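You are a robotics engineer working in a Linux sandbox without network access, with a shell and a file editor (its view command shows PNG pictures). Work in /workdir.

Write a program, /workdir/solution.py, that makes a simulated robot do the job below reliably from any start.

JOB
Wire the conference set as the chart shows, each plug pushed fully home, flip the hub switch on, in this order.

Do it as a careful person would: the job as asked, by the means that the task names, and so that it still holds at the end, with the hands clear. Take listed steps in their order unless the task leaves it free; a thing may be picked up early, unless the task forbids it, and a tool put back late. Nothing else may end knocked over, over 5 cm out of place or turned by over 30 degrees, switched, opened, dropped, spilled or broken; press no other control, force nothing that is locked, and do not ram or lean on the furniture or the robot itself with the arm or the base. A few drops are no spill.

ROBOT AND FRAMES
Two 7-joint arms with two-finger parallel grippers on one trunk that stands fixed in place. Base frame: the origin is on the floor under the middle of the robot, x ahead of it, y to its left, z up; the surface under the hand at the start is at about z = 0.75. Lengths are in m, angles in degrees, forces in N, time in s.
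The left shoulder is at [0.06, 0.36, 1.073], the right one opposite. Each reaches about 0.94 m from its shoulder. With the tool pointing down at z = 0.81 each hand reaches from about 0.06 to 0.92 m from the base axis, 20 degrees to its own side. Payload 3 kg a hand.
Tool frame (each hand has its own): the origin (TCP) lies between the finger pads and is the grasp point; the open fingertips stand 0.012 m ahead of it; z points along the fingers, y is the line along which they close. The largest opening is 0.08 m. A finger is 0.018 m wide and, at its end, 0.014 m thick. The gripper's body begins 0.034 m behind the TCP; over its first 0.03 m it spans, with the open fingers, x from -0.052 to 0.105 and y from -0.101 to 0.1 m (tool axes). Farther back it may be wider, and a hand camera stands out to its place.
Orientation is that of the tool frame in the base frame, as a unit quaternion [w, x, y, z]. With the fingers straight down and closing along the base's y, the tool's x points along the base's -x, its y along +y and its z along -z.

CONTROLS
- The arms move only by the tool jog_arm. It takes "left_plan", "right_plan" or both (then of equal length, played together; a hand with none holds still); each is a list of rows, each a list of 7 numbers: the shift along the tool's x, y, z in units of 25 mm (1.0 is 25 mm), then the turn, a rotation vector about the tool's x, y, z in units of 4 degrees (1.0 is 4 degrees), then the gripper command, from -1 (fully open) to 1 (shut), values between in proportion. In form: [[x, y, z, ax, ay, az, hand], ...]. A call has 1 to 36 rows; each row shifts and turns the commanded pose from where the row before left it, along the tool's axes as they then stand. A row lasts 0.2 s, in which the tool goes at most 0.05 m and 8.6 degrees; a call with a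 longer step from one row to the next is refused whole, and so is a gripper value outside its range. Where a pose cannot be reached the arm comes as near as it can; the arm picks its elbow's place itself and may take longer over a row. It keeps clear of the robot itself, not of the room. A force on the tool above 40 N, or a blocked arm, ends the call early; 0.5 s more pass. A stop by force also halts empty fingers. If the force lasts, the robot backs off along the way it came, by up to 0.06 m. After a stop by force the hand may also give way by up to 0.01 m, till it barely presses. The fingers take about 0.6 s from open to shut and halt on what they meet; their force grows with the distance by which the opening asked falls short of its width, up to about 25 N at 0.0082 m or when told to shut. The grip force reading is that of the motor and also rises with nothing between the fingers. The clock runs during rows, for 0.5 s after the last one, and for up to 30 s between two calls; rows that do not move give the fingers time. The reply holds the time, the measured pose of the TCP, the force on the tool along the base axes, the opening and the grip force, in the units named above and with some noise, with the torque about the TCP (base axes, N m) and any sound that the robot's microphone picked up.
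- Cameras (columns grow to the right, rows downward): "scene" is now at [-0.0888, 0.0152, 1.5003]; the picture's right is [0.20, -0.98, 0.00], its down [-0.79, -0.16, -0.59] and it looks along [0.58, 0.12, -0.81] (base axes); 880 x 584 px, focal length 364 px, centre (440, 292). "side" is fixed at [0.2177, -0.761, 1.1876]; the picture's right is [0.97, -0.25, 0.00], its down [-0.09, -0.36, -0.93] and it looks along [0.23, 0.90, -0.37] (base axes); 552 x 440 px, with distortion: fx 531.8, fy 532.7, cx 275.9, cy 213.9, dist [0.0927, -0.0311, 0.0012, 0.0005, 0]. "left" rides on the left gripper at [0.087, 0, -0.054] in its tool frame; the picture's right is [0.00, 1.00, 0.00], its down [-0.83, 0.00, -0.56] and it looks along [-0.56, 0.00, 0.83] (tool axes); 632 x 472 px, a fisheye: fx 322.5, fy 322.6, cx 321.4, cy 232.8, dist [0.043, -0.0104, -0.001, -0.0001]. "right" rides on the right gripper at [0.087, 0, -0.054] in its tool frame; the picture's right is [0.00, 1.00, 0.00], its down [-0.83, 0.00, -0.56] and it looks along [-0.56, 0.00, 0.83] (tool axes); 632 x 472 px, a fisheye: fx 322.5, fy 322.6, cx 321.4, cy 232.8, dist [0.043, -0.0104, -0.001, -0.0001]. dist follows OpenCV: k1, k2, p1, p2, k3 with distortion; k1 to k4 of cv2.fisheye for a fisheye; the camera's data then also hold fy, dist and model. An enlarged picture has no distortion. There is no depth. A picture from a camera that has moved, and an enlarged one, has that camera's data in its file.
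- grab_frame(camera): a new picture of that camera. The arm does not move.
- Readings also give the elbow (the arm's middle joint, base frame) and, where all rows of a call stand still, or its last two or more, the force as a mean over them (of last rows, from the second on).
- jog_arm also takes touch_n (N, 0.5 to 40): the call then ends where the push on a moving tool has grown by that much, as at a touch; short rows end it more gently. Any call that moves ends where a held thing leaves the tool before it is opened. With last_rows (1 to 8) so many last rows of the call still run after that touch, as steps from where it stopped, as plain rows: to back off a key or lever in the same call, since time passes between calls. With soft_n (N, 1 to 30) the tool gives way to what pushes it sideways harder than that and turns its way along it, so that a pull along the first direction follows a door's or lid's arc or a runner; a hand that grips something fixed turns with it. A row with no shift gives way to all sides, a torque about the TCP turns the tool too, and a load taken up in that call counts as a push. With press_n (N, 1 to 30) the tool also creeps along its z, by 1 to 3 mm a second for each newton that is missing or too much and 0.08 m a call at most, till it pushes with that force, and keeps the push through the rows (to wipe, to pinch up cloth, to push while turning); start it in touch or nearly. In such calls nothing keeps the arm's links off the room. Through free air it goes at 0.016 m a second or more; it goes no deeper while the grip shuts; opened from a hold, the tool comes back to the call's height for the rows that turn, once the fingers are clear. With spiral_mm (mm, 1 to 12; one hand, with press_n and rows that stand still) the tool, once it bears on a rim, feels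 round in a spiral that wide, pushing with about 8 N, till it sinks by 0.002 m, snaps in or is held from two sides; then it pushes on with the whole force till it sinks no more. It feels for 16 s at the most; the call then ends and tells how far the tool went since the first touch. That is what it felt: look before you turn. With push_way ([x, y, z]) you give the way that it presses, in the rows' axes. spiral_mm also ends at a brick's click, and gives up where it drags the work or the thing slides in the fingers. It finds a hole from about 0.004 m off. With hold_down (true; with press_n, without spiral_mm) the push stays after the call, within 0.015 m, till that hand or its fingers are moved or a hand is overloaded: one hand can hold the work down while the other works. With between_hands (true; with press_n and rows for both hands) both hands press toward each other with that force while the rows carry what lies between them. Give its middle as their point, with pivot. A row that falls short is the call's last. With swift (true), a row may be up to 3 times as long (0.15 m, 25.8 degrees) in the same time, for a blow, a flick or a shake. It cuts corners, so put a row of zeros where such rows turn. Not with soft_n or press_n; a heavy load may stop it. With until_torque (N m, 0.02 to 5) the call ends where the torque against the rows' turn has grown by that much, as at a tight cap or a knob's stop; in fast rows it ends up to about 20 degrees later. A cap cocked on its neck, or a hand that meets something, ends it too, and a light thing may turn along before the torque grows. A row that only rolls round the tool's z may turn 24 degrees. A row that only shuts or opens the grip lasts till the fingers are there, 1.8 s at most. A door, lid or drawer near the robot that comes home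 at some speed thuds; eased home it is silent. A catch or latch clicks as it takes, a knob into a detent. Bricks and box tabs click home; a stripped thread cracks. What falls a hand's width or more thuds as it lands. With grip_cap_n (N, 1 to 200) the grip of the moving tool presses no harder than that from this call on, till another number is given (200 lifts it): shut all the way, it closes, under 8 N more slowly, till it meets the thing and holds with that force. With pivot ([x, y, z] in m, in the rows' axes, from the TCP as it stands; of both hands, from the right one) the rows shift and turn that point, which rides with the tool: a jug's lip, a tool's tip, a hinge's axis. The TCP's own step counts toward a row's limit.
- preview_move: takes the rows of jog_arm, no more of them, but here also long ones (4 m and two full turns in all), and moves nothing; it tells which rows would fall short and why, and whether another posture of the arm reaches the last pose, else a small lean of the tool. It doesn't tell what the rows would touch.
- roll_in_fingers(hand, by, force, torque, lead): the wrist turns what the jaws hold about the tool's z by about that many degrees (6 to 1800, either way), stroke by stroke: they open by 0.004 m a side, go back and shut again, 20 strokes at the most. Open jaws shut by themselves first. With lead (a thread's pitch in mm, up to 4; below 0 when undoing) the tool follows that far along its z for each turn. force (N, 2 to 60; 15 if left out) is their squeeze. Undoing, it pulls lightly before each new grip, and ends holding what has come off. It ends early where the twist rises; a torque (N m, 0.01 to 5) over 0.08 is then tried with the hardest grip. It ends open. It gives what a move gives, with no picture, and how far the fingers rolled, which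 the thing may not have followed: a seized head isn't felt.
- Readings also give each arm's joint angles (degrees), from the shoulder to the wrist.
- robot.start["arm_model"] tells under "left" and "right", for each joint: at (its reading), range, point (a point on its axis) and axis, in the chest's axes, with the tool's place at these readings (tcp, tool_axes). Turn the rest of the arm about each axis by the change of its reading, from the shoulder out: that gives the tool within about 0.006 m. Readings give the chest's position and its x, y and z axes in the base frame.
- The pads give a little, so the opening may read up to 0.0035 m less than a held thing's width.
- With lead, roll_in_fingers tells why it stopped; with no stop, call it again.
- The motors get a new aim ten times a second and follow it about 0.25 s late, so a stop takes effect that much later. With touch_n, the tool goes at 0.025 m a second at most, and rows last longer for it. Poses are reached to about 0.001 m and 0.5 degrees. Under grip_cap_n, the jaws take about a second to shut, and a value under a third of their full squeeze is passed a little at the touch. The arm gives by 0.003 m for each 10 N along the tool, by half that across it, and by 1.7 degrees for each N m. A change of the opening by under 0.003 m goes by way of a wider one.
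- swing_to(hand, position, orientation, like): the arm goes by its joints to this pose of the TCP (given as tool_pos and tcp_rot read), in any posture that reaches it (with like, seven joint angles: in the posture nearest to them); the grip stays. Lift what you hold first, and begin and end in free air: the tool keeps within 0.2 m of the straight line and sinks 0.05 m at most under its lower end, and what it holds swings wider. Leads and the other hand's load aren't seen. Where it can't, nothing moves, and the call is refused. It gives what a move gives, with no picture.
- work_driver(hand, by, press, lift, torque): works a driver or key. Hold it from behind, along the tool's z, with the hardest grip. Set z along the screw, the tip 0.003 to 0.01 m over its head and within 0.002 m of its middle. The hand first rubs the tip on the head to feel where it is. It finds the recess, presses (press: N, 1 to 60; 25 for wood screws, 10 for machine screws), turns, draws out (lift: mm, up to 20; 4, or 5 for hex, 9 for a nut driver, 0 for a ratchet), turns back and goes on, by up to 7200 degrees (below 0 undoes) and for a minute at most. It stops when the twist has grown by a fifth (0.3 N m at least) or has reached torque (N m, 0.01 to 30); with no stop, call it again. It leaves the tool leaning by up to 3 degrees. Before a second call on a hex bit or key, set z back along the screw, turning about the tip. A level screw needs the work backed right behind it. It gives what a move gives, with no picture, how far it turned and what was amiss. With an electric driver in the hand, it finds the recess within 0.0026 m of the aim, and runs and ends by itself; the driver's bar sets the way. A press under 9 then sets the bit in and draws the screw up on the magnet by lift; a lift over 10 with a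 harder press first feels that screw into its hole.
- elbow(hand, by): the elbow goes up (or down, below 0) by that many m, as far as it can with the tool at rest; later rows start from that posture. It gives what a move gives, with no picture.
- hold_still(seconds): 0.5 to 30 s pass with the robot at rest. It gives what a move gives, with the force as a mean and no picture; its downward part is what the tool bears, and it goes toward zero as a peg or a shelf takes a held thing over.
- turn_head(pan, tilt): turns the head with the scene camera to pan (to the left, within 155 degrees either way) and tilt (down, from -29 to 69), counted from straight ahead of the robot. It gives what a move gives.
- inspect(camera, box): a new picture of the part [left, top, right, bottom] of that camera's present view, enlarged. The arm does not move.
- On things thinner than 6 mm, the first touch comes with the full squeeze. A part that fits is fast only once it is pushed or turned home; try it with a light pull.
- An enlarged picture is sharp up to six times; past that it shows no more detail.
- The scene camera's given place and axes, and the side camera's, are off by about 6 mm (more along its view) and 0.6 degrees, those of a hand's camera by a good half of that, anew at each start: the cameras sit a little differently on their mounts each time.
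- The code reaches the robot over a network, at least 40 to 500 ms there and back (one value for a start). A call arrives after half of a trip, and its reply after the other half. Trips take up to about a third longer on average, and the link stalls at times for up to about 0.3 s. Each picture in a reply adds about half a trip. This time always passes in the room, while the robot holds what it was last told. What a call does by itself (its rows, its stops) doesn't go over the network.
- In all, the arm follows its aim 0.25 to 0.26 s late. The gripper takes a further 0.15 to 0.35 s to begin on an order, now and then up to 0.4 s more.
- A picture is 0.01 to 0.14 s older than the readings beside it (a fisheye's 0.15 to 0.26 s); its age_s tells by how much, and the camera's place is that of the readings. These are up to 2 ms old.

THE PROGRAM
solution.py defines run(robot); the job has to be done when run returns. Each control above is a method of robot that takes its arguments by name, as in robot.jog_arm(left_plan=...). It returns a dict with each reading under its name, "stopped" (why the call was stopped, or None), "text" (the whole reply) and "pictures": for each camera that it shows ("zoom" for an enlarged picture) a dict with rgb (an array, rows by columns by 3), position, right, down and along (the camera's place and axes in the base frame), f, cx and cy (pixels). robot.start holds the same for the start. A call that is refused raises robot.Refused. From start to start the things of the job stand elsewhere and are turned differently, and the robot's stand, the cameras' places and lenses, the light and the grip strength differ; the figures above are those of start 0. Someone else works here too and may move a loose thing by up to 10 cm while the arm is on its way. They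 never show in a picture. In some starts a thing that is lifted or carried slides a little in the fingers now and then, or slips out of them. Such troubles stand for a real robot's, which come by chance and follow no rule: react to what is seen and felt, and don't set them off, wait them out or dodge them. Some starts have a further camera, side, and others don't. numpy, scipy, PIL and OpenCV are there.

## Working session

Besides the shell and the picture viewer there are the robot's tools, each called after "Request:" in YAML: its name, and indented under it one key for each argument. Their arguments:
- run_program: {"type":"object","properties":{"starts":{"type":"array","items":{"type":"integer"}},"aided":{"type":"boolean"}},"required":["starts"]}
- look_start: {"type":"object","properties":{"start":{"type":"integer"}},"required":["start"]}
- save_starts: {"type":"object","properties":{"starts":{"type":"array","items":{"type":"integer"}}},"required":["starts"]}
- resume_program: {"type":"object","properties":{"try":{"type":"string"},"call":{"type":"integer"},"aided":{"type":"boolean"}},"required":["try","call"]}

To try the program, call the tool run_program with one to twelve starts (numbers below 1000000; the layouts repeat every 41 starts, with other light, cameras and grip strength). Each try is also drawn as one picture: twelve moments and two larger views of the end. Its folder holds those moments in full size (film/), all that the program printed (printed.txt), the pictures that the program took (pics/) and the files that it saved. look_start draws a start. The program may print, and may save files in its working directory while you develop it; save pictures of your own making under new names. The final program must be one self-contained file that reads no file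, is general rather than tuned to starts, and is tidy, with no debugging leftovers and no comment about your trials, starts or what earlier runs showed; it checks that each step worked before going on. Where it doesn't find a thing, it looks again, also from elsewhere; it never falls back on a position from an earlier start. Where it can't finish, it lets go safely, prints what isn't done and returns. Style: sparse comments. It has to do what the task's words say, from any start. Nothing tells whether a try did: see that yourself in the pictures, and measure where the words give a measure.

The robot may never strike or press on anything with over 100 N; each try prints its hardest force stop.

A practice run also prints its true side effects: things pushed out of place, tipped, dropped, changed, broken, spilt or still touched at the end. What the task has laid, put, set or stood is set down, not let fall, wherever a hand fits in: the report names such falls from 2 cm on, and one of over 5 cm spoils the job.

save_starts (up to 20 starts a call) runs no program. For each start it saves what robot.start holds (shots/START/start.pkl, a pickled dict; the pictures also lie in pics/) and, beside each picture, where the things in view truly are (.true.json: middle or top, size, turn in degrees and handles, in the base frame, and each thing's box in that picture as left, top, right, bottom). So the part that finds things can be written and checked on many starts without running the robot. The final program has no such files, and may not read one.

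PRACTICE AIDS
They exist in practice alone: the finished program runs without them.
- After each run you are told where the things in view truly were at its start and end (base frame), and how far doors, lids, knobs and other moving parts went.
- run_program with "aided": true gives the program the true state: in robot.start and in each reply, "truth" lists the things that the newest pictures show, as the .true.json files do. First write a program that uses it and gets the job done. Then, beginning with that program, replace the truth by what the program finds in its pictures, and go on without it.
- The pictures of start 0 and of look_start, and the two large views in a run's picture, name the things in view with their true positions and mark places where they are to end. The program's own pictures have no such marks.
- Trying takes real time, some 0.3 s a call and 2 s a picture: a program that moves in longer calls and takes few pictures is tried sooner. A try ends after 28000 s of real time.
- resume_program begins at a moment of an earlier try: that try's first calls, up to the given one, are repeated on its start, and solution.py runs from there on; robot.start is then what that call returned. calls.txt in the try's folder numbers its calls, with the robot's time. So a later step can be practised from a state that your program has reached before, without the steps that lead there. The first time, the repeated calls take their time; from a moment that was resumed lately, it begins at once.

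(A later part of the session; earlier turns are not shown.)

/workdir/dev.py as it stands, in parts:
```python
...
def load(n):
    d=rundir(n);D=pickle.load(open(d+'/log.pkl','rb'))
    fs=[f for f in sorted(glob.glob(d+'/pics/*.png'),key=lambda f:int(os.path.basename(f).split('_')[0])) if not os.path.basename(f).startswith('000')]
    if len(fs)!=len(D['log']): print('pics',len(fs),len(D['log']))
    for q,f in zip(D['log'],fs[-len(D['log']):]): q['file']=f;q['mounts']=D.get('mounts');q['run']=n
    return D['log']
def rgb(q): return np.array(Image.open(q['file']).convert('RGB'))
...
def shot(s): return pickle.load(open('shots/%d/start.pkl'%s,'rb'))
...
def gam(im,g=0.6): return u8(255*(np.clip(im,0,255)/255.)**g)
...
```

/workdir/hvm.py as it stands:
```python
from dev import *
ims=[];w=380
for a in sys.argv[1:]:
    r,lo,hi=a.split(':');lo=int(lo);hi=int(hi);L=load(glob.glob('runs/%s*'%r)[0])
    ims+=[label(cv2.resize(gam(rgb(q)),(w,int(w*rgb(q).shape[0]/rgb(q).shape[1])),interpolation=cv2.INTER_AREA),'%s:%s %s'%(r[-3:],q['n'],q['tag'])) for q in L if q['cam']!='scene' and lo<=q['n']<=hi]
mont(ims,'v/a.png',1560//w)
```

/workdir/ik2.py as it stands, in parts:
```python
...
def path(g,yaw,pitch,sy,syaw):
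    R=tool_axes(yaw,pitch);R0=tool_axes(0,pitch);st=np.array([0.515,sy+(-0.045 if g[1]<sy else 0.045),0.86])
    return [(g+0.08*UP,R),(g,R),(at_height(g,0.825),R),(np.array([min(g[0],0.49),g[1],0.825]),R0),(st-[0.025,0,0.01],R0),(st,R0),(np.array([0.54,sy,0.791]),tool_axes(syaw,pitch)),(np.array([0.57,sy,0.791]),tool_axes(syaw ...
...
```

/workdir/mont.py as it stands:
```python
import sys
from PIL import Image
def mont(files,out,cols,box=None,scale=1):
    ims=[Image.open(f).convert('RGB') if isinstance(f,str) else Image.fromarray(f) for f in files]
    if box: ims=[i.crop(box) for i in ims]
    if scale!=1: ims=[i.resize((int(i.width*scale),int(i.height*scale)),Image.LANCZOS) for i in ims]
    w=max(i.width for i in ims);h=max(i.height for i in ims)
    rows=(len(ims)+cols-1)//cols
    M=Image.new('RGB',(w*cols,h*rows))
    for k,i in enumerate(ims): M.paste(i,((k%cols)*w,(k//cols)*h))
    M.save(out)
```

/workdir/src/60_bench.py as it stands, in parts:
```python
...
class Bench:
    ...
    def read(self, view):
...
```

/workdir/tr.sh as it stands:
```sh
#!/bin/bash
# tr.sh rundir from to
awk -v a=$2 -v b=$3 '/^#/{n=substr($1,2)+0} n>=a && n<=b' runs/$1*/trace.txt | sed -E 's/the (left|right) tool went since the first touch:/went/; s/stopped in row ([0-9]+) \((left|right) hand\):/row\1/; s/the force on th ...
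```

Request:
run_program:
  starts: [96,89,82,83,98,101]

```text
start 96: the program ran to its end; ended at 518 s after 283 calls; force stops 0; side effects: none; picture: runs/035_start96/film.png
truly, at the start (base frame, m): black lead middle [0.335, 0.242, 0.752]; black plug middle [0.474, 0.249, 0.756], turned -100.0 degrees; black plug middle [0.461, 0.178, 0.756], turned -100.0 degrees; white lead middle [0.271, -0.05, 0.75]; white plug middle [0.393, 0.009, 0.755], turned -84.0 degrees; white plug middle [0.413, -0.064, 0.755], turned -81.0 degrees; red lead middle [0.352, -0.054, 0.753]; red plug middle [0.498, -0.02, 0.756], turned -95.0 degrees; red plug middle [0.479, -0.098, 0.756], turned -83.0 degrees; blue lead middle [0.393, 0.179, 0.753]; blue plug middle [0.53, 0.215, 0.756], turned -91.0 degrees; blue plug middle [0.529, 0.143, 0.756], turned -91.0 degrees; green lead middle [0.375, -0.318, 0.752]; green plug middle [0.488, -0.231, 0.756], turned -67.0 degrees; green plug middle [0.515, -0.298, 0.756], turned -67.0 degrees; hub switch middle [0.623, -0.038, 0.814], slid to 0.0 (shut 0.0, open 0.012)
truly, at the end (base frame, m): black lead middle [0.461, 0.245, 0.764]; black plug middle [0.579, 0.4, 0.782], turned -90.0 degrees; black plug middle [0.567, 0.09, 0.782], turned -87.0 degrees; white lead middle [0.449, 0.162, 0.766]; white plug middle [0.578, 0.287, 0.782], turned -89.0 degrees; white plug middle [0.569, 0.051, 0.782], turned -87.0 degrees; red lead middle [0.443, 0.097, 0.762]; red plug middle [0.58, 0.178, 0.782], turned -88.0 degrees; red plug middle [0.573, 0.014, 0.782], turned -87.0 degrees; blue lead middle [0.444, -0.105, 0.763]; blue plug middle [0.575, -0.024, 0.782], turned -87.0 degrees; blue plug middle [0.582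, -0.167, 0.782], turned -90.0 degrees; green lead middle [0.453, -0.19, 0.765]; green plug middle [0.577, -0.062, 0.782], turned -87.0 degrees; green plug middle [0.581, -0.307, 0.782], turned -90.0 degrees; hub switch middle [0.626, -0.049, 0.814], slid to 0.012 (shut 0.0, open 0.012)
truly, parts that move: hub switch slides from 0 (shut) to 12 (open) mm: 0 at the start, 0 to 12 on the way, 12 at the end
19:red in | 35:red in | 59:pull-blu 70:blu in | 85:blu in | 101:bla in | 116:bla in | 140:pull-whi 152:whi in | 168:whi~relay lay_down 184:whi in | 200:gre~relay lay_down 214:gre~relay lay_down 228:gre in | 243:gre in | bla55/0.1 whi87/0.2 red88/0.2 bla47/-0.0 whi87/0.1 red88/0.0 blu87/0.2 gre84/0.1 blu89/0.1 gre86/0.0 All ten plugs are home and the hub is switched on.
clock 518.0 calls 283

start 89: the program ran to its end; ended at 657 s after 319 calls; force stops 0; side effects: none; picture: runs/035_start89/film.png
truly, at the start (base frame, m): black lead middle [0.304, 0.274, 0.752]; black plug middle [0.427, 0.341, 0.756], turned -76.0 degrees; black plug middle [0.444, 0.271, 0.756], turned -76.0 degrees; white lead middle [0.383, -0.13, 0.753]; white plug middle [0.52, -0.14, 0.755], turned -108.0 degrees; white plug middle [0.501, -0.209, 0.755], turned -109.0 degrees; red lead middle [0.371, -0.028, 0.754]; red plug middle [0.51, 0.01, 0.756], turned -91.0 degrees; red plug middle [0.506, -0.06, 0.756], turned -88.0 degrees; blue lead middle [0.335, 0.077, 0.753]; blue plug middle [0.442, 0.173, 0.756], turned -63.0 degrees; blue plug middle [0.47, 0.107, 0.756], turned -65.0 degrees; green lead middle [0.338, -0.267, 0.752]; green plug middle [0.476, -0.299, 0.756], turned -118.0 degrees; green plug middle [0.442, -0.363, 0.756], turned -118.0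 degrees; hub switch middle [0.613, -0.033, 0.814], slid to 0.0 (shut 0.0, open 0.012)
truly, at the end (base frame, m): black lead middle [0.467, 0.252, 0.764]; black plug middle [0.579, 0.407, 0.782], turned -89.0 degrees; black plug middle [0.579, 0.095, 0.782], turned -91.0 degrees; white lead middle [0.46, 0.162, 0.763]; white plug middle [0.577, 0.311, 0.782], turned -85.0 degrees; white plug middle [0.579, 0.057, 0.781], turned -89.0 degrees; red lead middle [0.45, 0.113, 0.766]; red plug middle [0.581, 0.2, 0.782], turned -89.0 degrees; red plug middle [0.581, 0.019, 0.782], turned -91.0 degrees; blue lead middle [0.45, -0.071, 0.764]; blue plug middle [0.581, -0.019, 0.782], turned -90.0 degrees; blue plug middle [0.581, -0.166, 0.782], turned -91.0 degrees; green lead middle [0.454, -0.171, 0.763]; green plug middle [0.581, -0.057, 0.782], turned -90.0 degrees; green plug middle [0.58, -0.288, 0.782], turned -91.0 degrees; hub switch middle [0.63, -0.047, 0.814], slid to 0.012 (shut 0.0, open 0.012)
truly, parts that move: hub switch slides from 0 (shut) to 12 (open) mm: 0 at the start, 0 to 12 on the way, 12 at the end
19:red in | 34:red in | fetch_block 68:bla in | 83:bla in | 104:pull-whi 114:whi in | 129:whi .in | push_by_boot 153:gre in | 169:gre in | 191:pull-blu 197:blu- 203:blu- 220:pull-blu 231:blu .in | push_by_boot 253:blu .in | push_by_boot blu88/3.4 [RESNAP 275 blue] press_home bla52/0.0 whi84/0.5 red89/0.2 bla46/-0.0 whi76/1.1 press_home red89/0.2 blu89/0.5 gre86/-0.1 blu89/0.4 gre85/-0.1 All ten plugs are home and the hub is switched on.
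clock 656.7 calls 319

start 82: the program ran to its end; ended at 510 s after 247 calls; force stops 0; side effects: none; picture: runs/035_start82/film.png
truly, at the start (base frame, m): black lead middle [0.341, 0.447, 0.752]; black plug middle [0.475, 0.407, 0.756], turned -121.0 degrees; black plug middle [0.438, 0.345, 0.756], turned -121.0 degrees; white lead middle [0.318, 0.041, 0.752]; white plug middle [0.44, 0.12, 0.755], turned -71.0 degrees; white plug middle [0.458, 0.026, 0.755], turned -82.0 degrees; red lead middle [0.39, 0.137, 0.753]; red plug middle [0.529, 0.139, 0.756], turned -99.0 degrees; red plug middle [0.517, 0.068, 0.756], turned -103.0 degrees; blue lead middle [0.372, 0.284, 0.752]; blue plug middle [0.509, 0.321, 0.756], turned -90.0 degrees; blue plug middle [0.509, 0.248, 0.756], turned -90.0 degrees; green lead middle [0.328, -0.248, 0.752]; green plug middle [0.436, -0.156, 0.756], turned -64.0 degrees; green plug middle [0.467, -0.221, 0.756], turned -64.0 degrees; hub switch middle [0.614, 0.053, 0.814], slid to 0.0 (shut 0.0, open 0.012)
truly, at the end (base frame, m): black lead middle [0.463, 0.344, 0.764]; black plug middle [0.579, 0.501, 0.782], turned -90.0 degrees; black plug middle [0.57, 0.183, 0.782], turned -91.0 degrees; white lead middle [0.451, 0.277, 0.765]; white plug middle [0.576, 0.407, 0.782], turned -83.0 degrees; white plug middle [0.569, 0.145, 0.782], turned -91.0 degrees; red lead middle [0.444, 0.196, 0.763]; red plug middle [0.581, 0.29, 0.782], turned -89.0 degrees; red plug middle [0.571, 0.107, 0.782], turned -91.0 degrees; blue lead middle [0.441, 0.001, 0.764]; blue plug middle [0.57, 0.069, 0.782], turned -91.0 degrees; blue plug middle [0.581, -0.077, 0.782], turned -92.0 degrees; green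 lead middle [0.447, -0.087, 0.763]; green plug middle [0.569, 0.031, 0.782], turned -91.0 degrees; green plug middle [0.579, -0.202, 0.782], turned -88.0 degrees; hub switch middle [0.618, 0.04, 0.814], slid to 0.012 (shut 0.0, open 0.012)
truly, parts that move: hub switch slides from 0 (shut) to 12 (open) mm: 0 at the start, 0 to 12 on the way, 12 at the end
18:red in | 35:red in | fetch_block 75:bla in | 91:bla in | 106:whi in | 122:whi in | 138:gre in | 154:gre in | 179:pull-blu 191:blu in | 207:blu in | bla53/-0.3 whi84/0.8 red89/-0.0 bla54/0.1 whi86/0.2 red89/0.2 blu88/0.3 gre85/0.1 blu87/0.3 gre83/0.1 All ten plugs are home and the hub is switched on.
clock 509.9 calls 247

start 83: the program ran to its end; ended at 522 s after 288 calls; force stops 0; side effects: none; picture: runs/035_start83/film.png
truly, at the start (base frame, m): black lead middle [0.358, 0.415, 0.752]; black plug middle [0.493, 0.451, 0.756], turned -90.0 degrees; black plug middle [0.493, 0.379, 0.756], turned -90.0 degrees; white lead middle [0.362, -0.149, 0.753]; white plug middle [0.454, -0.046, 0.755], turned -59.0 degrees; white plug middle [0.496, -0.107, 0.755], turned -58.0 degrees; red lead middle [0.391, -0.065, 0.752]; red plug middle [0.504, 0.021, 0.756], turned -67.0 degrees; red plug middle [0.531, -0.045, 0.756], turned -67.0 degrees; blue lead middle [0.33, 0.125, 0.752]; blue plug middle [0.419, 0.236, 0.756], turned -53.0 degrees; blue plug middle [0.462, 0.178, 0.756], turned -53.0 degrees; green lead middle [0.295, -0.194, 0.753]; green plug middle [0.435, -0.211, 0.757], turned -111.0 degrees; green plug middle [0.408, -0.279, 0.756], turned -112.0 degrees; hub switch middle [0.62, 0.003, 0.814], slid to 0.0 (shut 0.0, open 0.012)
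truly, at the end (base frame, m): black lead middle [0.464, 0.28, 0.764]; black plug middle [0.573, 0.45, 0.782], turned -72.0 degrees; black plug middle [0.579, 0.133, 0.782], turned -90.0 degrees; white lead middle [0.456, 0.228, 0.764]; white plug middle [0.576, 0.349, 0.782], turned -94.0 degrees; white plug middle [0.578, 0.095, 0.781], turned -91.0 degrees; red lead middle [0.449, 0.118, 0.761]; red plug middle [0.577, 0.226, 0.782], turned -80.0 degrees; red plug middle [0.581, 0.057, 0.782], turned -90.0 degrees; blue lead middle [0.446, -0.035, 0.764]; blue plug middle [0.581, 0.019, 0.782], turned -90.0 degrees; blue plug middle [0.581, -0.104, 0.781], turned -90.0 degrees; green lead middle [0.454, -0.138, 0.763]; green plug middle [0.581, -0.019, 0.782], turned -91.0 degrees; green plug middle [0.58, -0.261, 0.782], turned -92.0 degrees; hub switch middle [0.63, -0.009, 0.814], slid to 0.012 (shut 0.0, open 0.012)
truly, parts that move: hub switch slides from 0 (shut) to 12 (open) mm: 0 at the start, 0 to 12 on the way, 12 at the end
19:red in | 36:red in | 52:bla~relay lay_down fetch_block 66:bla~relay lay_down fetch_block fetch_block 87:bla in | 102:bla in | 125:pull-whi 136:whi in | 151:whi .in | push_by_boot 174:gre in | 191:gre in | 214:pull-blu 225:blu in | 240:blu in | bla44/-0.1 whi85/-0.0 red85/0.4 bla55/0.2 whi82/0.8 red90/0.4 blu90/0.1 gre86/1.3 press_home blu89/0.7 gre84/0.3 All ten plugs are home and the hub is switched on.
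clock 521.8 calls 288

start 98: the program ran to its end; ended at 580 s after 285 calls; force stops 0; side effects: none; picture: runs/035_start98/film.png
truly, at the start (base frame, m): black lead middle [0.341, 0.25, 0.755]; black plug middle [0.437, 0.358, 0.756], turned -57.0 degrees; black plug middle [0.47, 0.291, 0.756], turned -53.0 degrees; white lead middle [0.348, -0.111, 0.752]; white plug middle [0.485, -0.14, 0.755], turned -117.0 degrees; white plug middle [0.452, -0.205, 0.755], turned -117.0 degrees; red lead middle [0.382, 0.024, 0.752]; red plug middle [0.524, 0.014, 0.756], turned -109.0 degrees; red plug middle [0.501, -0.054, 0.756], turned -109.0 degrees; blue lead middle [0.333, 0.259, 0.753]; blue plug middle [0.464, 0.211, 0.757], turned -127.0 degrees; blue plug middle [0.426, 0.15, 0.756], turned -125.0 degrees; green lead middle [0.323, -0.265, 0.752]; green plug middle [0.464, -0.253, 0.756], turned -100.0 degrees; green plug middle [0.451, -0.324, 0.756], turned -100.0 degrees; hub switch middle [0.611, -0.038, 0.814], slid to 0.0 (shut 0.0, open 0.012)
truly, at the end (base frame, m): black lead middle [0.462, 0.251, 0.767]; black plug middle [0.576, 0.096, 0.782], turned 86.0 degrees; black plug middle [0.577, 0.395, 0.782], turned 86.0 degrees; white lead middle [0.45, 0.185, 0.766]; white plug middle [0.576, 0.295, 0.782], turned -93.0 degrees; white plug middle [0.573, 0.058, 0.782], turned -95.0 degrees; red lead middle [0.444, 0.118, 0.763]; red plug middle [0.58, 0.197, 0.782], turned -92.0 degrees; red plug middle [0.572, 0.02, 0.782], turned -95.0 degrees; blue lead middle [0.441, -0.082, 0.763]; blue plug middle [0.569, -0.017, 0.782], turned -95.0 degrees; blue plug middle [0.581, -0.154, 0.782], turned -91.0 degrees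; green lead middle [0.449, -0.18, 0.763]; green plug middle [0.565, -0.055, 0.781], turned -97.0 degrees; green plug middle [0.581, -0.307, 0.782], turned -90.0 degrees; hub switch middle [0.615, -0.05, 0.814], slid to 0.012 (shut 0.0, open 0.012)
truly, parts that move: hub switch slides from 0 (shut) to 12 (open) mm: 0 at the start, 0 to 12 on the way, 12 at the end
18:red in | 34:red in | REFUSED 43 swing_to it found no way there; nothing moved
REFUSED 44 swing_to it found no way there; nothing moved
REFUSED 45 swing_to it found no way there; nothing moved
59:pull-blu 70:blu in | 85:blu in | 106:pull-bla 116:bla in | 131:bla in | 154:pull-whi 165:whi~relay lay_down 179:whi nosock in | 196:whi in | 211:gre in | 226:gre in | bla48/0.1 whi85/0.4 red88/0.4 bla43/0.3 whi84/0.1 red86/0.1 blu86/0.3 gre83/1.2 press_home blu89/0.5 gre84/1.1 press_home All ten plugs are home and the hub is switched on.
clock 580.3 calls 282

start 101: the program ran to its end; ended at 656 s after 333 calls; force stops 0; side effects: none; picture: runs/035_start101/film.png
truly, at the start (base frame, m): black lead middle [0.343, 0.358, 0.752]; black plug middle [0.479, 0.326, 0.756], turned -118.0 degrees; black plug middle [0.446, 0.262, 0.756], turned -118.0 degrees; white lead middle [0.357, -0.14, 0.752]; white plug middle [0.498, -0.137, 0.755], turned -101.0 degrees; white plug middle [0.478, -0.207, 0.755], turned -103.0 degrees; red lead middle [0.351, -0.077, 0.754]; red plug middle [0.464, 0.004, 0.756], turned -66.0 degrees; red plug middle [0.494, -0.061, 0.756], turned -70.0 degrees; blue lead middle [0.389, 0.297, 0.753]; blue plug middle [0.52, 0.249, 0.756], turned -122.0 degrees; blue plug middle [0.482, 0.188, 0.756], turned -122.0 degrees; green lead middle [0.325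, -0.348, 0.752]; green plug middle [0.437, -0.261, 0.756], turned -67.0 degrees; green plug middle [0.465, -0.327, 0.756], turned -67.0 degrees; hub switch middle [0.606, -0.042, 0.814], slid to 0.0 (shut 0.0, open 0.012)
truly, at the end (base frame, m): black lead middle [0.462, 0.255, 0.766]; black plug middle [0.578, 0.423, 0.782], turned -88.0 degrees; black plug middle [0.558, 0.087, 0.782], turned -89.0 degrees; white lead middle [0.446, 0.178, 0.765]; white plug middle [0.578, 0.298, 0.782], turned -87.0 degrees; white plug middle [0.559, 0.048, 0.782], turned -89.0 degrees; red lead middle [0.441, 0.115, 0.762]; red plug middle [0.581, 0.2, 0.782], turned -89.0 degrees; red plug middle [0.562, 0.011, 0.782], turned -89.0 degrees; blue lead middle [0.438, -0.1, 0.763]; blue plug middle [0.563, -0.028, 0.782], turned -89.0 degrees; blue plug middle [0.581, -0.164, 0.782], turned -90.0 degrees; green lead middle [0.443, -0.185, 0.764]; green plug middle [0.563, -0.065, 0.782], turned -90.0 degrees; green plug middle [0.576, -0.295, 0.782], turned -85.0 degrees; hub switch middle [0.612, -0.054, 0.814], slid to 0.012 (shut 0.0, open 0.012)
truly, parts that move: hub switch slides from 0 (shut) to 12 (open) mm: 0 at the start, 0 to 12 on the way, 12 at the end
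18:red in | 33:red in | 56:pull-blu 68:blu .in | push_by_boot 92:blu in | 108:bla .in | push_by_boot bla50/4.1 press_home 142:bla .FAIL | lay_down 165:bla .FAIL | nosock nosock lay_down 192:bla in | 207:bla in | 230:pull-whi 242:whi in | REFUSED 248 swing_to it found no way there; nothing moved
REFUSED 249 swing_to it found no way there; nothing moved
REFUSED 250 swing_to it found no way there; nothing moved
260:whi in | 275:gre in | 290:gre in | bla55/0.2 whi85/0.3 red89/-0.1 bla50/0.1 whi85/0.1 red89/0.1 blu89/0.2 gre85/0.3 blu89/0.4 gre82/-0.1 All ten plugs are home and the hub is switched on.
clock 655.5 calls 330
```

```bash
cd /workdir; cp solution.py /tmp/sol_035.py; ./tr.sh 035_start101 100 200 | grep -vE ' (rest|rise|hover) ' | cut -c1-150; python hvm.py 035_start101:100:200
```

```text
 > fit_plug black S([478.8 326.2] -27.5 0.57)
 > best_grip black device Grip(l [475. 328.] yaw -28 p0 roll 0 style (False, 0, 0) hold [-18. 0. 6.3])
#104 217.7 l set_fingers [475.2 328.4 778. ] F [0.2, 0.4, -1.1] w 0.0219 
#105 220.7 l set_fingers [475.2 328.6 762.2] F [0.5, -0.3, -0.8] w 0.0219 touch
#106 221.6 l set_fingers [475.2 328.6 762.2] F [-0.5, -0.7, -0.2] w 0.0219 
#107 222.9 l pick_up [475.2 328.6 762.3] F [0.5, -0.2, -0.2] w 0.0115 
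#108 225.2 l pick_up [475. 328.3 825. ] F [-0.4, -0.6, -0.2] w 0.0115 
 > pick_up black device Grip(l [475. 329.] yaw -28 p0 roll 0 style (False, 0, 0) hold [-18. 0. 6.3])
#109 226.9 l sight_socket [507. 348.5 872.7] F [1.0, -0.9, 0.1] w 0.0115 [ 8 5 -6 148 1 27 1] e353 
 > find_socket black S([572.3 394.3] 17.3 0.99)
#111 229.8 l push_in [541.7 384.4 788.3] F [-0.3, 0.1, -0.2] w 0.0115 
#112 232.1 l push_in [550.5 386.7 788. ] F [3.4, -0.4, -0.4] w 0.0115 touch
#113 233.9 l push_in [554.2 388.4 788.1] F [3.4, -0.5, -1.0] w 0.0115 touch
#114 236.2 l pin_is_in [552.2 387.9 793.2] F [2.1, 0.0, -4.3] w 0.0115 
#115 237.4 l pin_is_in [551. 387.4 788.4] F [-5.4, -1.0, -0.4] w 0.0115 
 > pin_is_in True
 > push_in Grip(l [475. 329.] yaw -28 p0 roll 0 style (False, 0, 0) hold [-18. 0. 6.3])
#116 239.1 l push_by_boot [551.1 387.5 788.4] F [0.4, 0.4, 0.9] w 0.0181 
#117 240.4 l push_by_boot [530.9 380.5 785.4] F [-0.2, 0.2, -0.3] w 0.0181 
#118 241.7 l push_by_boot [530.1 380.3 785.4] F [0.1, -0.5, -0.2] w 0.0054 
#119 245.8 l push_by_boot [545.6 387. 783.8] F [-0.6, 2.9, 0.9] w 0.0054 touch
#120 248.8 l push_by_boot [548. 391.4 782.7] F [-6.8, 3.6, 1.0] w 0.0054 touch
 > push_by_boot None
#121 250.8 l let_go [547.2 392. 783. ] F [0.0, 0.6, 0.5] w 0.0199 
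#122 253.3 l let_go [505.3 375.9 979.7] F [0.0, 1.1, -0.5] w 0.0195 
#123 254.8 l is_home [613. 392.1 993.7] F [0.3, -0.4, 0.0] w 0.0195 
 > fit_seated_plug black S([582.8 409.9] 11.3 0.50)
 > fit_front S([586.9 410.7] 9.7 0.76)
 > boot_grip black device Grip(l [540. 403.] yaw 10 p8 roll 0 style None hold None)
#127 260.1 l set_fingers [540.6 403.1 799.9] F [-0.3, 1.4, -0.2] w 0.0195 
#128 262.4 l set_fingers [540.6 403.3 785.9] F [0.5, -0.1, -0.3] w 0.0195 
#129 263.7 l press_home [540.6 403.2 786. ] F [0.3, 0.1, 0.2] w 0.0056 
#130 267.1 l press_home [547.1 408.5 782.2] F [-2.8, 4.1, 1.3] w 0.0057 touch
#131 269.2 l let_go [546.3 409.1 782.3] F [-0.3, 1.2, -0.2] w 0.0184 
#132 271.7 l let_go [504.2 398.2 980.6] F [0.1, -0.4, 0.5] w 0.0184 
 > press_home black device False
 > bench 134 plugged 5 empty 6 [1, 2, 0, 0, 2]
 > bench 135 plugged 4 empty 6 [1, 2, 0, 0, 2]
 > best_grip black device Grip(l [435. 265.] yaw -27 p8 roll 0 style (False, 8, 0) hold [-22. 0. 7.3])
 > fit_plug black S([445.3 262.1] -27.0 0.63)
 > best_grip black device Grip(l [438. 266.] yaw -27 p8 roll 0 style (False, 8, 0) hold [-22. 0. 7.3])
#139 283.8 l set_fingers [438.2 265.8 778.7] F [0.7, -0.3, 0.5] w 0.0213 
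#140 286.1 l set_fingers [438.5 265.4 764.4] F [0.1, 0.5, 0.4] w 0.0213 
#141 287.3 l pick_up [438.5 265.4 764.4] F [0.3, -0.2, -0.2] w 0.0113 
#142 289.6 l pick_up [439.1 264.8 824.6] F [-0.3, 0.4, -0.3] w 0.0113 
 > pick_up black device Grip(l [438. 265.] yaw -27 p8 roll 0 style (False, 8, 0) hold [-22. 0. 8.4])
#143 292.1 l sight_socket [525.9 376.8 876.1] F [-0.7, 0.9, -0.5] w 0.0113 [ 9 5 -11 149 4 17 -5] e356 
 > find_socket black S([590.3 422. ] 2.5 0.88)
#145 295.1 l push_in [551.4 420.1 793.5] F [-11.0, -0.9, 11.7] w 0.0113 
#146 297.8 l push_in [562.5 421.3 793.3] F [-4.5, -2.4, 6.0] w 0.0113 touch
#147 299.5 l push_in [562.6 421.8 793.2] F [-2.4, 1.1, 3.5] w 0.0113 touch
#148 301.7 l pin_is_in [562.8 421.1 797.3] F [0.1, -0.6, -0.7] w 0.0113 
#149 303.0 l pin_is_in [562.9 421.2 793.6] F [-4.7, -1.9, 4.7] w 0.0113 
 > pin_is_in False
#150 304.4 l push_in [547.1 420.5 791.8] F [-0.3, -0.6, 0.3] w 0.0113 
#151 305.7 l push_in [536.5 420.3 830.6] F [-0.3, 0.4, 0.3] w 0.0113 
 > push_in None
#152 307.8 l lay_down [461. 401.2 784. ] F [0.4, -0.3, -0.1] w 0.0113 
#153 310.2 l lay_down [461.3 401.2 764.7] F [0.1, 0.4, 0.9] w 0.0113 touch
#154 311.8 l lay_down [461.2 401.2 764.6] F [1.0, -0.5, 0.4] w 0.0224 
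#155 313.1 l lay_down [461.3 401.3 804.4] F [0.9, 0.1, 0.1] w 0.0224 
 > lay_down None
 > bench 158 plugged 4 empty 6 [1, 2, 0, 0, 2]
 > best_grip black device Grip(l [460. 397.] yaw 13 p14 roll 0 style (False, 14, 0) hold [-24. 0. 7.9])
 > fit_plug black S([471.2 400.1] 12.0 0.54)
 > best_grip black device Grip(l [461. 398.] yaw 12 p14 roll 0 style (False, 14, 0) hold [-24. 0. 7.9])
#162 326.4 l set_fingers [461.3 397.9 779.8] F [0.6, 0.5, 0.6] w 0.0224 
#163 328.7 l set_fingers [461.4 398.5 764.8] F [0.4, -0.4, 0.0] w 0.0224 
#164 330.0 l pick_up [461.5 398.6 764.8] F [-0.9, -0.5, 0.4] w 0.0111 
#165 331.8 l pick_up [461.6 398.8 825.8] F [-0.8, 0.0, 0.6] w 0.0111 
 > pick_up black device Grip(l [462. 399.] yaw 12 p14 roll 0 style (False, 14, 0) hold [-24. 0. 8.9])
#166 333.7 l sight_socket [524.9 378.4 879.7] F [-0.5, -0.4, -0.5] w 0.0111 [-105 -18 111 149 54 18 -42] e257 
 > find_socket black S([590.6 422.7] 2.1 0.90)
#168 336.7 l push_in [549.8 422.2 793. ] F [-10.4, 0.1, 8.2] w 0.0111 
#169 338.4 l push_in [555.8 421.5 790.8] F [-4.8, 0.8, 4.2] w 0.0111 touch
#170 339.9 l push_in [556.3 421.5 789.8] F [-1.5, 0.7, 1.3] w 0.0111 touch
#171 342.1 l pin_is_in [555.7 420.9 794.8] F [0.5, -0.8, 0.1] w 0.0111 
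#172 343.4 l pin_is_in [556.6 421.5 789.9] F [0.1, -0.3, 2.3] w 0.0111 
 > pin_is_in False
#173 344.9 l push_in [539.9 419.9 789.1] F [-0.5, -0.3, -0.9] w 0.0111 
#174 346.1 l push_in [529.3 419.7 828.1] F [0.7, 0.9, -0.3] w 0.0111 
 > push_in None
#175 348.0 l sight_socket [527.1 377.1 877.3] F [-1.0, -0.4, 0.5] w 0.0111 [-107 -17 114 148 55 17 -42] e265 
 > find_socket black None
#177 350.1 l sight_socket [526.7 414.3 877.4] F [0.3, 0.2, 0.7] w 0.0111 [-113 -17 114 148 56 18 -48] e273 
 > find_socket black None
#179 352.9 l lay_down [461.2 402. 783.4] F [-0.3, 0.1, 0.2] w 0.0111 
#180 355.2 l lay_down [460.9 402.2 765. ] F [0.3, -0.3, 0.1] w 0.0111 touch
#181 356.5 l lay_down [461. 402.1 765. ] F [0.2, 0.7, -0.1] w 0.0221 
#182 357.8 l lay_down [461.4 402. 804.9] F [-0.7, 0.2, -0.6] w 0.0221 
 > lay_down None
 > bench 185 plugged 4 empty 6 [2, 2, 0, 0, 2]
 > best_grip black hub Grip(l [466. 401.] yaw 3 p0 roll 0 style (False, 0, 0) hold [-18. 0. 6.3])
 > fit_plug black S([470.8 401.6] 3.0 0.42)
 > best_grip black hub Grip(l [467. 401.] yaw 3 p0 roll 0 style (False, 0, 0) hold [-18. 0. 6.3])
#189 371.6 l set_fingers [467.9 401.5 778.3] F [-0.1, -0.3, -0.3] w 0.0221 
#190 373.9 l set_fingers [467.7 401.3 763.3] F [0.0, -0.5, 0.2] w 0.0221 
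#191 375.2 l pick_up [467.7 401.3 763.3] F [-0.1, 0.5, 0.4] w 0.0112 
#192 376.8 l pick_up [468.1 401.2 825. ] F [0.2, 1.1, 1.2] w 0.0112 
 > pick_up black hub Grip(l [468. 401.] yaw 3 p0 roll 0 style (False, 0, 0) hold [-18. 0. 7.4])
#193 380.3 l sight_socket [504.8 134.2 872.5] F [-0.1, 0.1, 0.2] w 0.0112 [ 17 11 10 138 -4 31 30] e305 
 > find_socket black S([569.6 88.7] 0.1 0.99)
#195 383.3 l push_in [537.3 89.1 789.9] F [0.4, 0.7, -1.1] w 0.0112 
#196 386.3 l push_in [553.8 88.7 789. ] F [2.5, 0.6, -0.3] w 0.0112 heard: snap touch
 > pin_is_in True
 > push_in Grip(l [468. 401.] yaw 3 p0 roll 0 style (False, 0, 0) hold [-18. 0. 7.4])
#197 387.7 l let_go [553.7 88.6 789. ] F [0.5, 0.0, -0.1] w 0.0193 
#198 390.2 l let_go [507.1 88.2 980.8] F [0.6, 0.4, -0.2] w 0.0193 
 > bench 200 plugged 5 empty 6 [1, 2, 0, 0, 2]
 > best_grip black device Grip(l [525. 420.] yaw 55 p8 roll -8 style (False, 8, 0) hold [-22. 0. 9.4])
```

View /workdir/v/a.png

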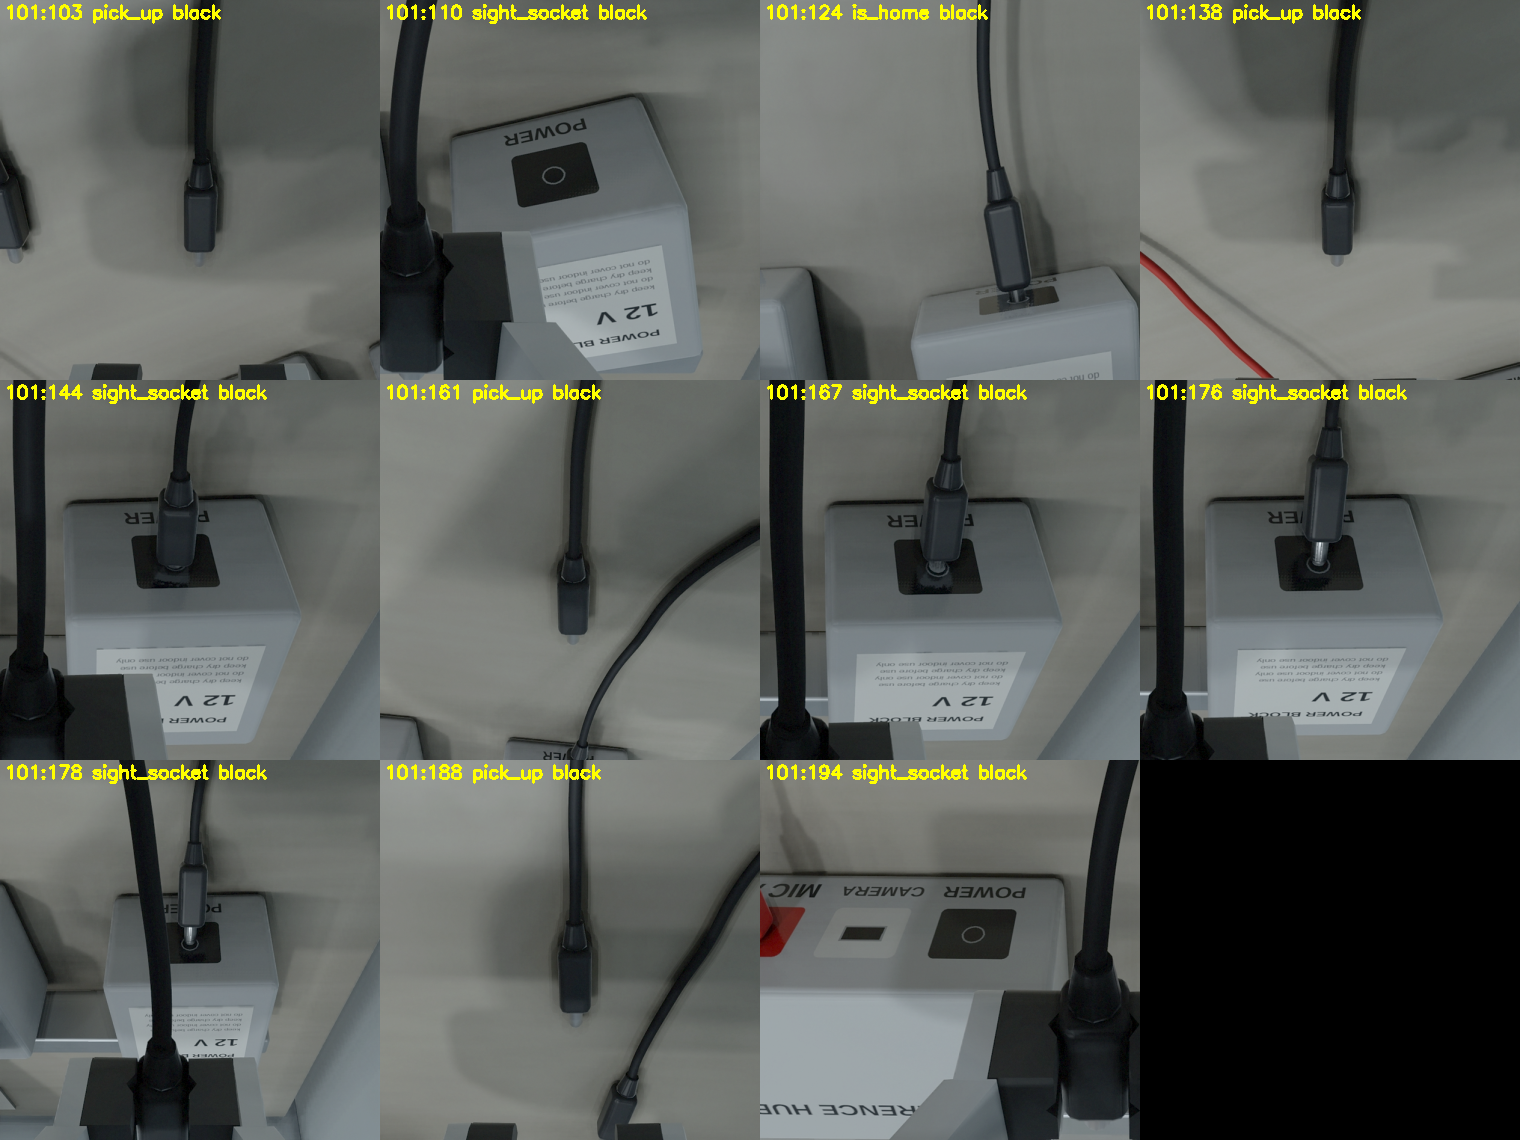

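```bash
cd /workdir && cat > t18.py <<'E'
import glob,re,sys,os
import numpy as np
for d in sorted(glob.glob('runs/0*')):
    if d[5:8]<sys.argv[1] or not os.path.exists(d+'/trace.txt'): continue
    T=open(d+'/trace.txt').read().split('\n');cur=None
    for l in T:
        if '> pick_up' in l: pk=l.split()[2:4]+re.findall(r'p\d+',l)+re.findall(r'Grip\((.)',l)
        if '> find_socket' in l and 'None' not in l: cur=[l];
        elif cur is not None:
            cur.append(l)
            if 'let_go' in l or 'lay_down' in l:
                pushes=[x for x in cur if ('push_in' in x or 'push_by_boot' in x) and x.startswith('#') and ('touch' in x or 'snap' in x)]
                s=re.findall(r'-?\d+\.?\d*',cur[0])
                if len(pushes)>1 or 'snap' not in pushes[0] or abs(float(s[2]))>float(sys.argv[2]):
                    print(d[5:],*pk,'sock',*s,'|',*['%s %s%s'%(x.split()[0],re.search(r'\[.*?\]',x).group(0),'SNAP'*('snap' in x)) for x in pushes])
                cur=None
E
python t18.py 029 7 | tr -s ' '
```

```text
029_start94 blue device p25 l sock 587.2 -171.6 -2.7 0.99 | #89 [ 561.3 -172.8 792.3] #90 [ 563.4 -174.4 792.1]SNAP
029_start94 white device p25 r sock 575.6 306.2 8.5 1.00 | #207 [559.6 308.8 792.5]SNAP
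030_start86 black device p8 l sock 577.7 387.9 19.4 0.99 | #53 [562.1 381.5 789.8]SNAP
030_start86 white hub p8 l sock 575.5 58.2 1.3 0.98 | #101 [545.6 57.6 793.3] #102 [552.8 58. 794.3] #108 [536.1 58.2 784. ]SNAP
030_start86 blue hub p25 r sock 588.2 -17.6 4.2 0.98 | #204 [546.7 -20.6 791.8] #205 [547.2 -20.4 791.6] #209 [548.1 -20.4 795. ] #210 [549. -20.2 795.1] #214 [549.9 -22.2 791.6] #215 [550.3 -21.8 792.6] #219 [551.8 -17.3 792.6] #220 [552.9 -17.8 792.5] #224 [555.8 -19.7 788.1] #225 [558.2 -18.6 786.9] #229 [567.4 -18.6 797.7] #230 [569.1 -18.3 798.1]
030_start86 blue hub p0 r sock 593.2 -11.3 0.0 0.99 | #261 [567.5 -11.3 789.9] #262 [568.7 -11.8 789.4] #266 [572. -10.9 792.6] #267 [575.1 -11. 792.2] #271 [582.3 -12.6 787.2] #272 [582.4 -12.7 787.6] #276 [582.9 -8.7 791. ] #277 [583. -8.8 791.1] #281 [582.8 -11. 787.1] #282 [583. -11. 787.5] #286 [583.5 -11.3 796.3] #287 [583.4 -11.2 795.3]
030_start91 black device p25 l sock 580.6 405.6 11.7 0.99 | #53 [559.1 404.8 791.6]SNAP
030_start91 green device p25 r sock 580.8 -308. 7.5 0.98 | #148 [ 557.4 -311.1 790.7]SNAP
032_start44 red hub p0 l sock 592.3 12.5 -0.3 0.99 | #23 [559.5 12.1 789.8] #27 [559.6 13. 788.4] #31 [568.8 12.7 787.9] #37 [552.1 11.8 783.7]SNAP
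032_start44 white hub p0 r sock 594.1 50.4 0.1 0.99 | #53 [567.7 48.7 790.2] #57 [569.4 51.4 788.1]
033_start127 red hub p0 l sock 574.1 19.6 2.1 0.99 | #38 [553.1 19. 789.1] #39 [560.2 19.2 789.1]SNAP
033_start127 black device p8 l sock 577.1 387.2 19.4 1.00 | #61 [565.3 383.8 790.2]SNAP
033_start127 black hub p0 l sock 576. 95.4 2.3 0.99 | #76 [549.4 94.6 789.5] #77 [562.7 95.6 789.7]SNAP
033_start127 white hub p0 l sock 580.4 58.3 0.0 0.99 | #110 [564.8 59.3 793.3] #111 [568.7 59.1 793.4] #117 [548. 59.3 783.5]SNAP
033_start127 green hub p0 r sock 583.9 -54.4 -3.3 0.98 | #134 [570.4 -53.7 786.6] #135 [571.5 -53.8 786.6] #141 [550.2 -52.1 782.9] #142 [553.4 -52.4 782.8]SNAP
033_start93 white device p25 l sock 588. 291.8 -4.2 0.98 | #177 [554.8 294.9 793.4] #178 [556. 294.5 793.3]
034_start134 white device p20 l sock 587.4 291.9 -3.9 0.98 | #206 [563.2 292.7 793.1] #207 [565.8 292.7 792.3]SNAP
034_start92 white device p25 r sock 582.3 282.9 8.5 0.99 | #193 [562.3 286.4 793.2]SNAP
034_start97 blue device p20 l sock 585.1 -160.6 5.0 0.99 | #241 [ 561.6 -162.1 790.7] #242 [ 564.9 -161.8 790.8]SNAP
035_start101 blue device p25 l sock 584.7 -154.1 -4.9 0.86 | #72 [ 557.5 -157.2 792.2] #73 [ 557.8 -157.8 792.1] #79 [ 543.5 -158.6 784.9] #80 [ 548.3 -162.4 784.3]SNAP
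035_start101 black device p0 l sock 572.3 394.3 17.3 0.99 | #112 [550.5 386.7 788. ] #113 [554.2 388.4 788.1] #119 [545.6 387. 783.8] #120 [548. 391.4 782.7]
035_start101 black device p8 l sock 590.3 422. 2.5 0.88 | #146 [562.5 421.3 793.3] #147 [562.6 421.8 793.2]
035_start101 black device p14 l sock 590.6 422.7 2.1 0.90 | #169 [555.8 421.5 790.8] #170 [556.3 421.5 789.8]
035_start82 white device p25 l sock 576.1 402.1 6.9 0.99 | #110 [559.3 403. 793.7] #111 [562.2 405.3 793.8]SNAP
035_start83 red device p8 l sock 579.6 225.8 9.9 0.99 | #23 [567.3 224.5 789.3]SNAP
035_start83 black device p8 l sock 586. 453.9 18.0 0.99 | #91 [565.6 447.6 790.9]SNAP
035_start83 white hub p0 l sock 583.8 94.6 0.2 0.99 | #155 [561.1 94.3 791.9] #156 [562. 94.6 791.7] #162 [549.9 95.3 784.2]SNAP
035_start83 green hub p0 r sock 587.6 -18.6 -1.7 0.98 | #178 [571. -18.7 787.7] #179 [573. -18.5 787.5]SNAP
035_start89 white hub p0 l sock 574. 59.6 1.5 0.99 | #133 [551.3 59.5 787.3] #134 [554.2 59.5 787.4] #140 [542.8 59.5 781.2] #141 [551.6 56.8 778.6]SNAP
035_start89 blue hub p0 r sock 592.8 -19.4 -0.5 0.99 | #235 [571.3 -18.5 787.8] #236 [571.6 -18.5 787.9] #242 [553.1 -18.4 782.9]SNAP
035_start89 blue device p8 r sock 583.4 -161.5 -3.7 0.99 | #257 [ 566.5 -161.9 788.6] #258 [ 566.3 -161. 788.5] #264 [ 546.6 -160.3 784. ] #265 [ 548.1 -160.2 783.5]
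```

```bash
cd /workdir && ./tr.sh 035_start98 42 60 | cut -c1-190; ./tr.sh 035_start101 247 262 | cut -c1-190; cat runs/03*/trace.txt | grep find_socket | grep -v None | awk '{print $NF}' | sort | uniq -c; grep -c refused runs/03*/trace.txt | grep -v ':0'
```

```text
#43 76.4 l make_room [ 600.4 369.5 1369.5] F [-0.8, -1.0, -0.2] w 0.0191 
 > refused swing_to it found no way there; nothing moved
#44 78.6 r hover [ 353.5 -19.5 1099.7] F [0.1, 0.1, -1.6] w 0.0297 [ 40 -18 9 134 3 64 17] e-364 [ 45 -1 -9 112 5 71 6]
 > refused swing_to it found no way there; nothing moved
#45 80.5 r hover [ 305.3 144.7 1039.7] F [0.9, -0.2, 0.1] w 0.0297 [ 59 4 5 118 -1 58 20] e-268 [ 64 5 -4 115 6 61 14]
 > refused swing_to it found no way there; nothing moved
#46 82.3 r hover [257.8 310. 979.1] F [0.5, -0.6, 0.5] w 0.0297 [69 32 5 87 -3 61 17] e-136 
#47 84.5 r hover [260.7 309.5 840.9] F [0.1, -0.7, -0.1] w 0.0138 [ 49 48 30 89 -29 51 30] e-122 
 > fit_cable blue S([256.7 310.1] -118.3 0.94)
#49 86.7 r set_fingers [257.2 311. 778. ] F [0.2, 0.5, -0.6] w 0.0138 
#50 89.8 r set_fingers [257. 310.2 762.1] F [-0.5, 0.2, -0.4] w 0.0138 touch
#51 90.7 r set_fingers [257. 310.3 762.1] F [0.6, 0.4, 0.3] w 0.0138 
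#52 91.7 r pull_out [257.1 310.2 762.1] F [-0.1, 0.1, 0.6] w 0.0025 
#53 99.6 r pull_out [314.6 283.1 924.4] F [-0.2, 0.4, -0.4] w 0.0025 
#54 107.5 r pull_out [ 384.9 172.6 1010.9] F [-0.1, 0.4, 0.1] w 0.0025 
#55 115.3 r pull_out [ 475.8 21.7 1043.3] F [0.6, -0.1, 0.0] w 0.0025 
#56 118.8 r pull_out [ 510.4 -36.9 1055.1] F [1.2, 0.5, 0.1] w 0.0025 
#57 126.3 r pull_out [287.1 -96.9 806.2] F [-0.2, -0.1, -0.9] w 0.0025 
#58 127.8 r pull_out [287.4 -97. 806.1] F [-0.4, -0.5, -0.2] w 0.0697 
#59 129.0 r pull_out [287.8 -97.2 846.1] F [-0.1, 0.4, -0.3] w 0.0697 
 > pull_out blue True
#60 131.6 l rest [ 449.8 369.1 1219.6] F [-0.5, -1.3, 0.0] w 0.0191 [ 0 -30 -1 127 0 84 -1] e359 
#247 508.8 r let_go [563.2 296.9 793.5] F [0.0, 0.4, -0.6] w 0.0244 
#248 511.3 r let_go [517.5 295.2 980.1] F [-0.1, -0.4, -0.6] w 0.0244 
 > refused swing_to it found no way there; nothing moved
#249 513.3 l rest [ 524.5 363.3 1294.7] F [0.9, 0.4, -0.5] w 0.0703 [ -3 -15 2 102 1 93 -1] e356 
 > refused swing_to it found no way there; nothing moved
#250 514.7 l rest [ 487. 363.2 1258. ] F [1.2, 0.4, -0.2] w 0.0703 [ -3 -23 2 115 1 88 -1] e354 
 > refused swing_to it found no way there; nothing moved
#251 516.1 l rest [ 459.3 363.1 1229.6] F [-0.6, -0.6, 0.6] w 0.0703 [ -3 -28 2 124 1 85 -2] e353 left hand out of reach, approached as far as the arm can: row 2 (row 2: the arm would meet t
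#252 519.3 r rest [ 450. -337.1 1220.4] F [-0.4, -0.1, 0.6] w 0.0244 [ 1 -30 2 127 1 84 2] e-358 
 > bench 253 plugged 7 empty 5 [0, 1, 0, 0, 2]
 > best_grip white hub Grip(l [444. -2.] yaw -43 p0 roll 0 style (False, 0, 0) hold [-18. 0. 7.3])
#254 523.4 l hover [443.5 -2.3 980. ] F [-0.2, 0.8, -1.0] w 0.0703 [ 39 3 4 129 0 48 1] e292 [ 43 3 0 129 0 48 0]
#255 524.8 l hover [443.4 -2.3 842.8] F [0.7, -0.4, 0.9] w 0.0271 [ 42 19 1 132 -1 30 1] e238 
 > fit_plug white S([446.7 -5.1] -45.0 0.80)
 > best_grip white hub Grip(l [444. -2.] yaw -45 p0 roll 0 style (False, 0, 0) hold [-18. 0. 7.3])
#257 527.6 l set_fingers [443.7 -2.2 778.5] F [0.7, 0.1, 0.7] w 0.0271 
#258 529.9 l set_fingers [443.4 -2.1 764.1] F [-0.6, 0.0, 0.4] w 0.0271 
#259 531.1 l pick_up [443.4 -2. 764. ] F [0.0, 0.4, 0.3] w 0.0164 
#260 534.0 l pick_up [442.9 -1.5 825.5] F [-0.3, -0.1, -0.6] w 0.0165 
 > pick_up white hub Grip(l [443. -2.] yaw -45 p0 roll 0 style (False, 0, 0) hold [-18. 0. 9.])
#261 536.3 l sight_socket [504.3 96.6 872.2] F [0.3, 0.1, -0.5] w 0.0161 [ 40 14 -9 134 4 32 28] e271 
 > find_socket white S([569.7 51.4] -0.8 0.99)
      1 0.86)
      1 0.88)
      1 0.90)
      4 0.97)
     25 0.98)
     96 0.99)
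      8 1.00)
runs/035_start101/trace.txt:3
runs/035_start98/trace.txt:3
```

```bash
cd /workdir && python - <<'E'
from dev import *
L=load('runs/035_start101');q=[q for q in L if q['n']==70][0]
a=cv2.resize(gam(rgb(q)),(380,380))
ims=[a]
for s in (3,12):
    S=shot(s);p=S['pictures']['scene']['rgb'];ims.append(cv2.resize(p[60:250,360:640],None,fx=2,fy=2,interpolation=cv2.INTER_CUBIC))
Image.fromarray(np.hstack(ims)).save('v/a.png')
E
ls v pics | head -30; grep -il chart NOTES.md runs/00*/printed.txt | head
```

```text
pics:

v:
R.pkl
a.png
b.png
NOTES.md
```

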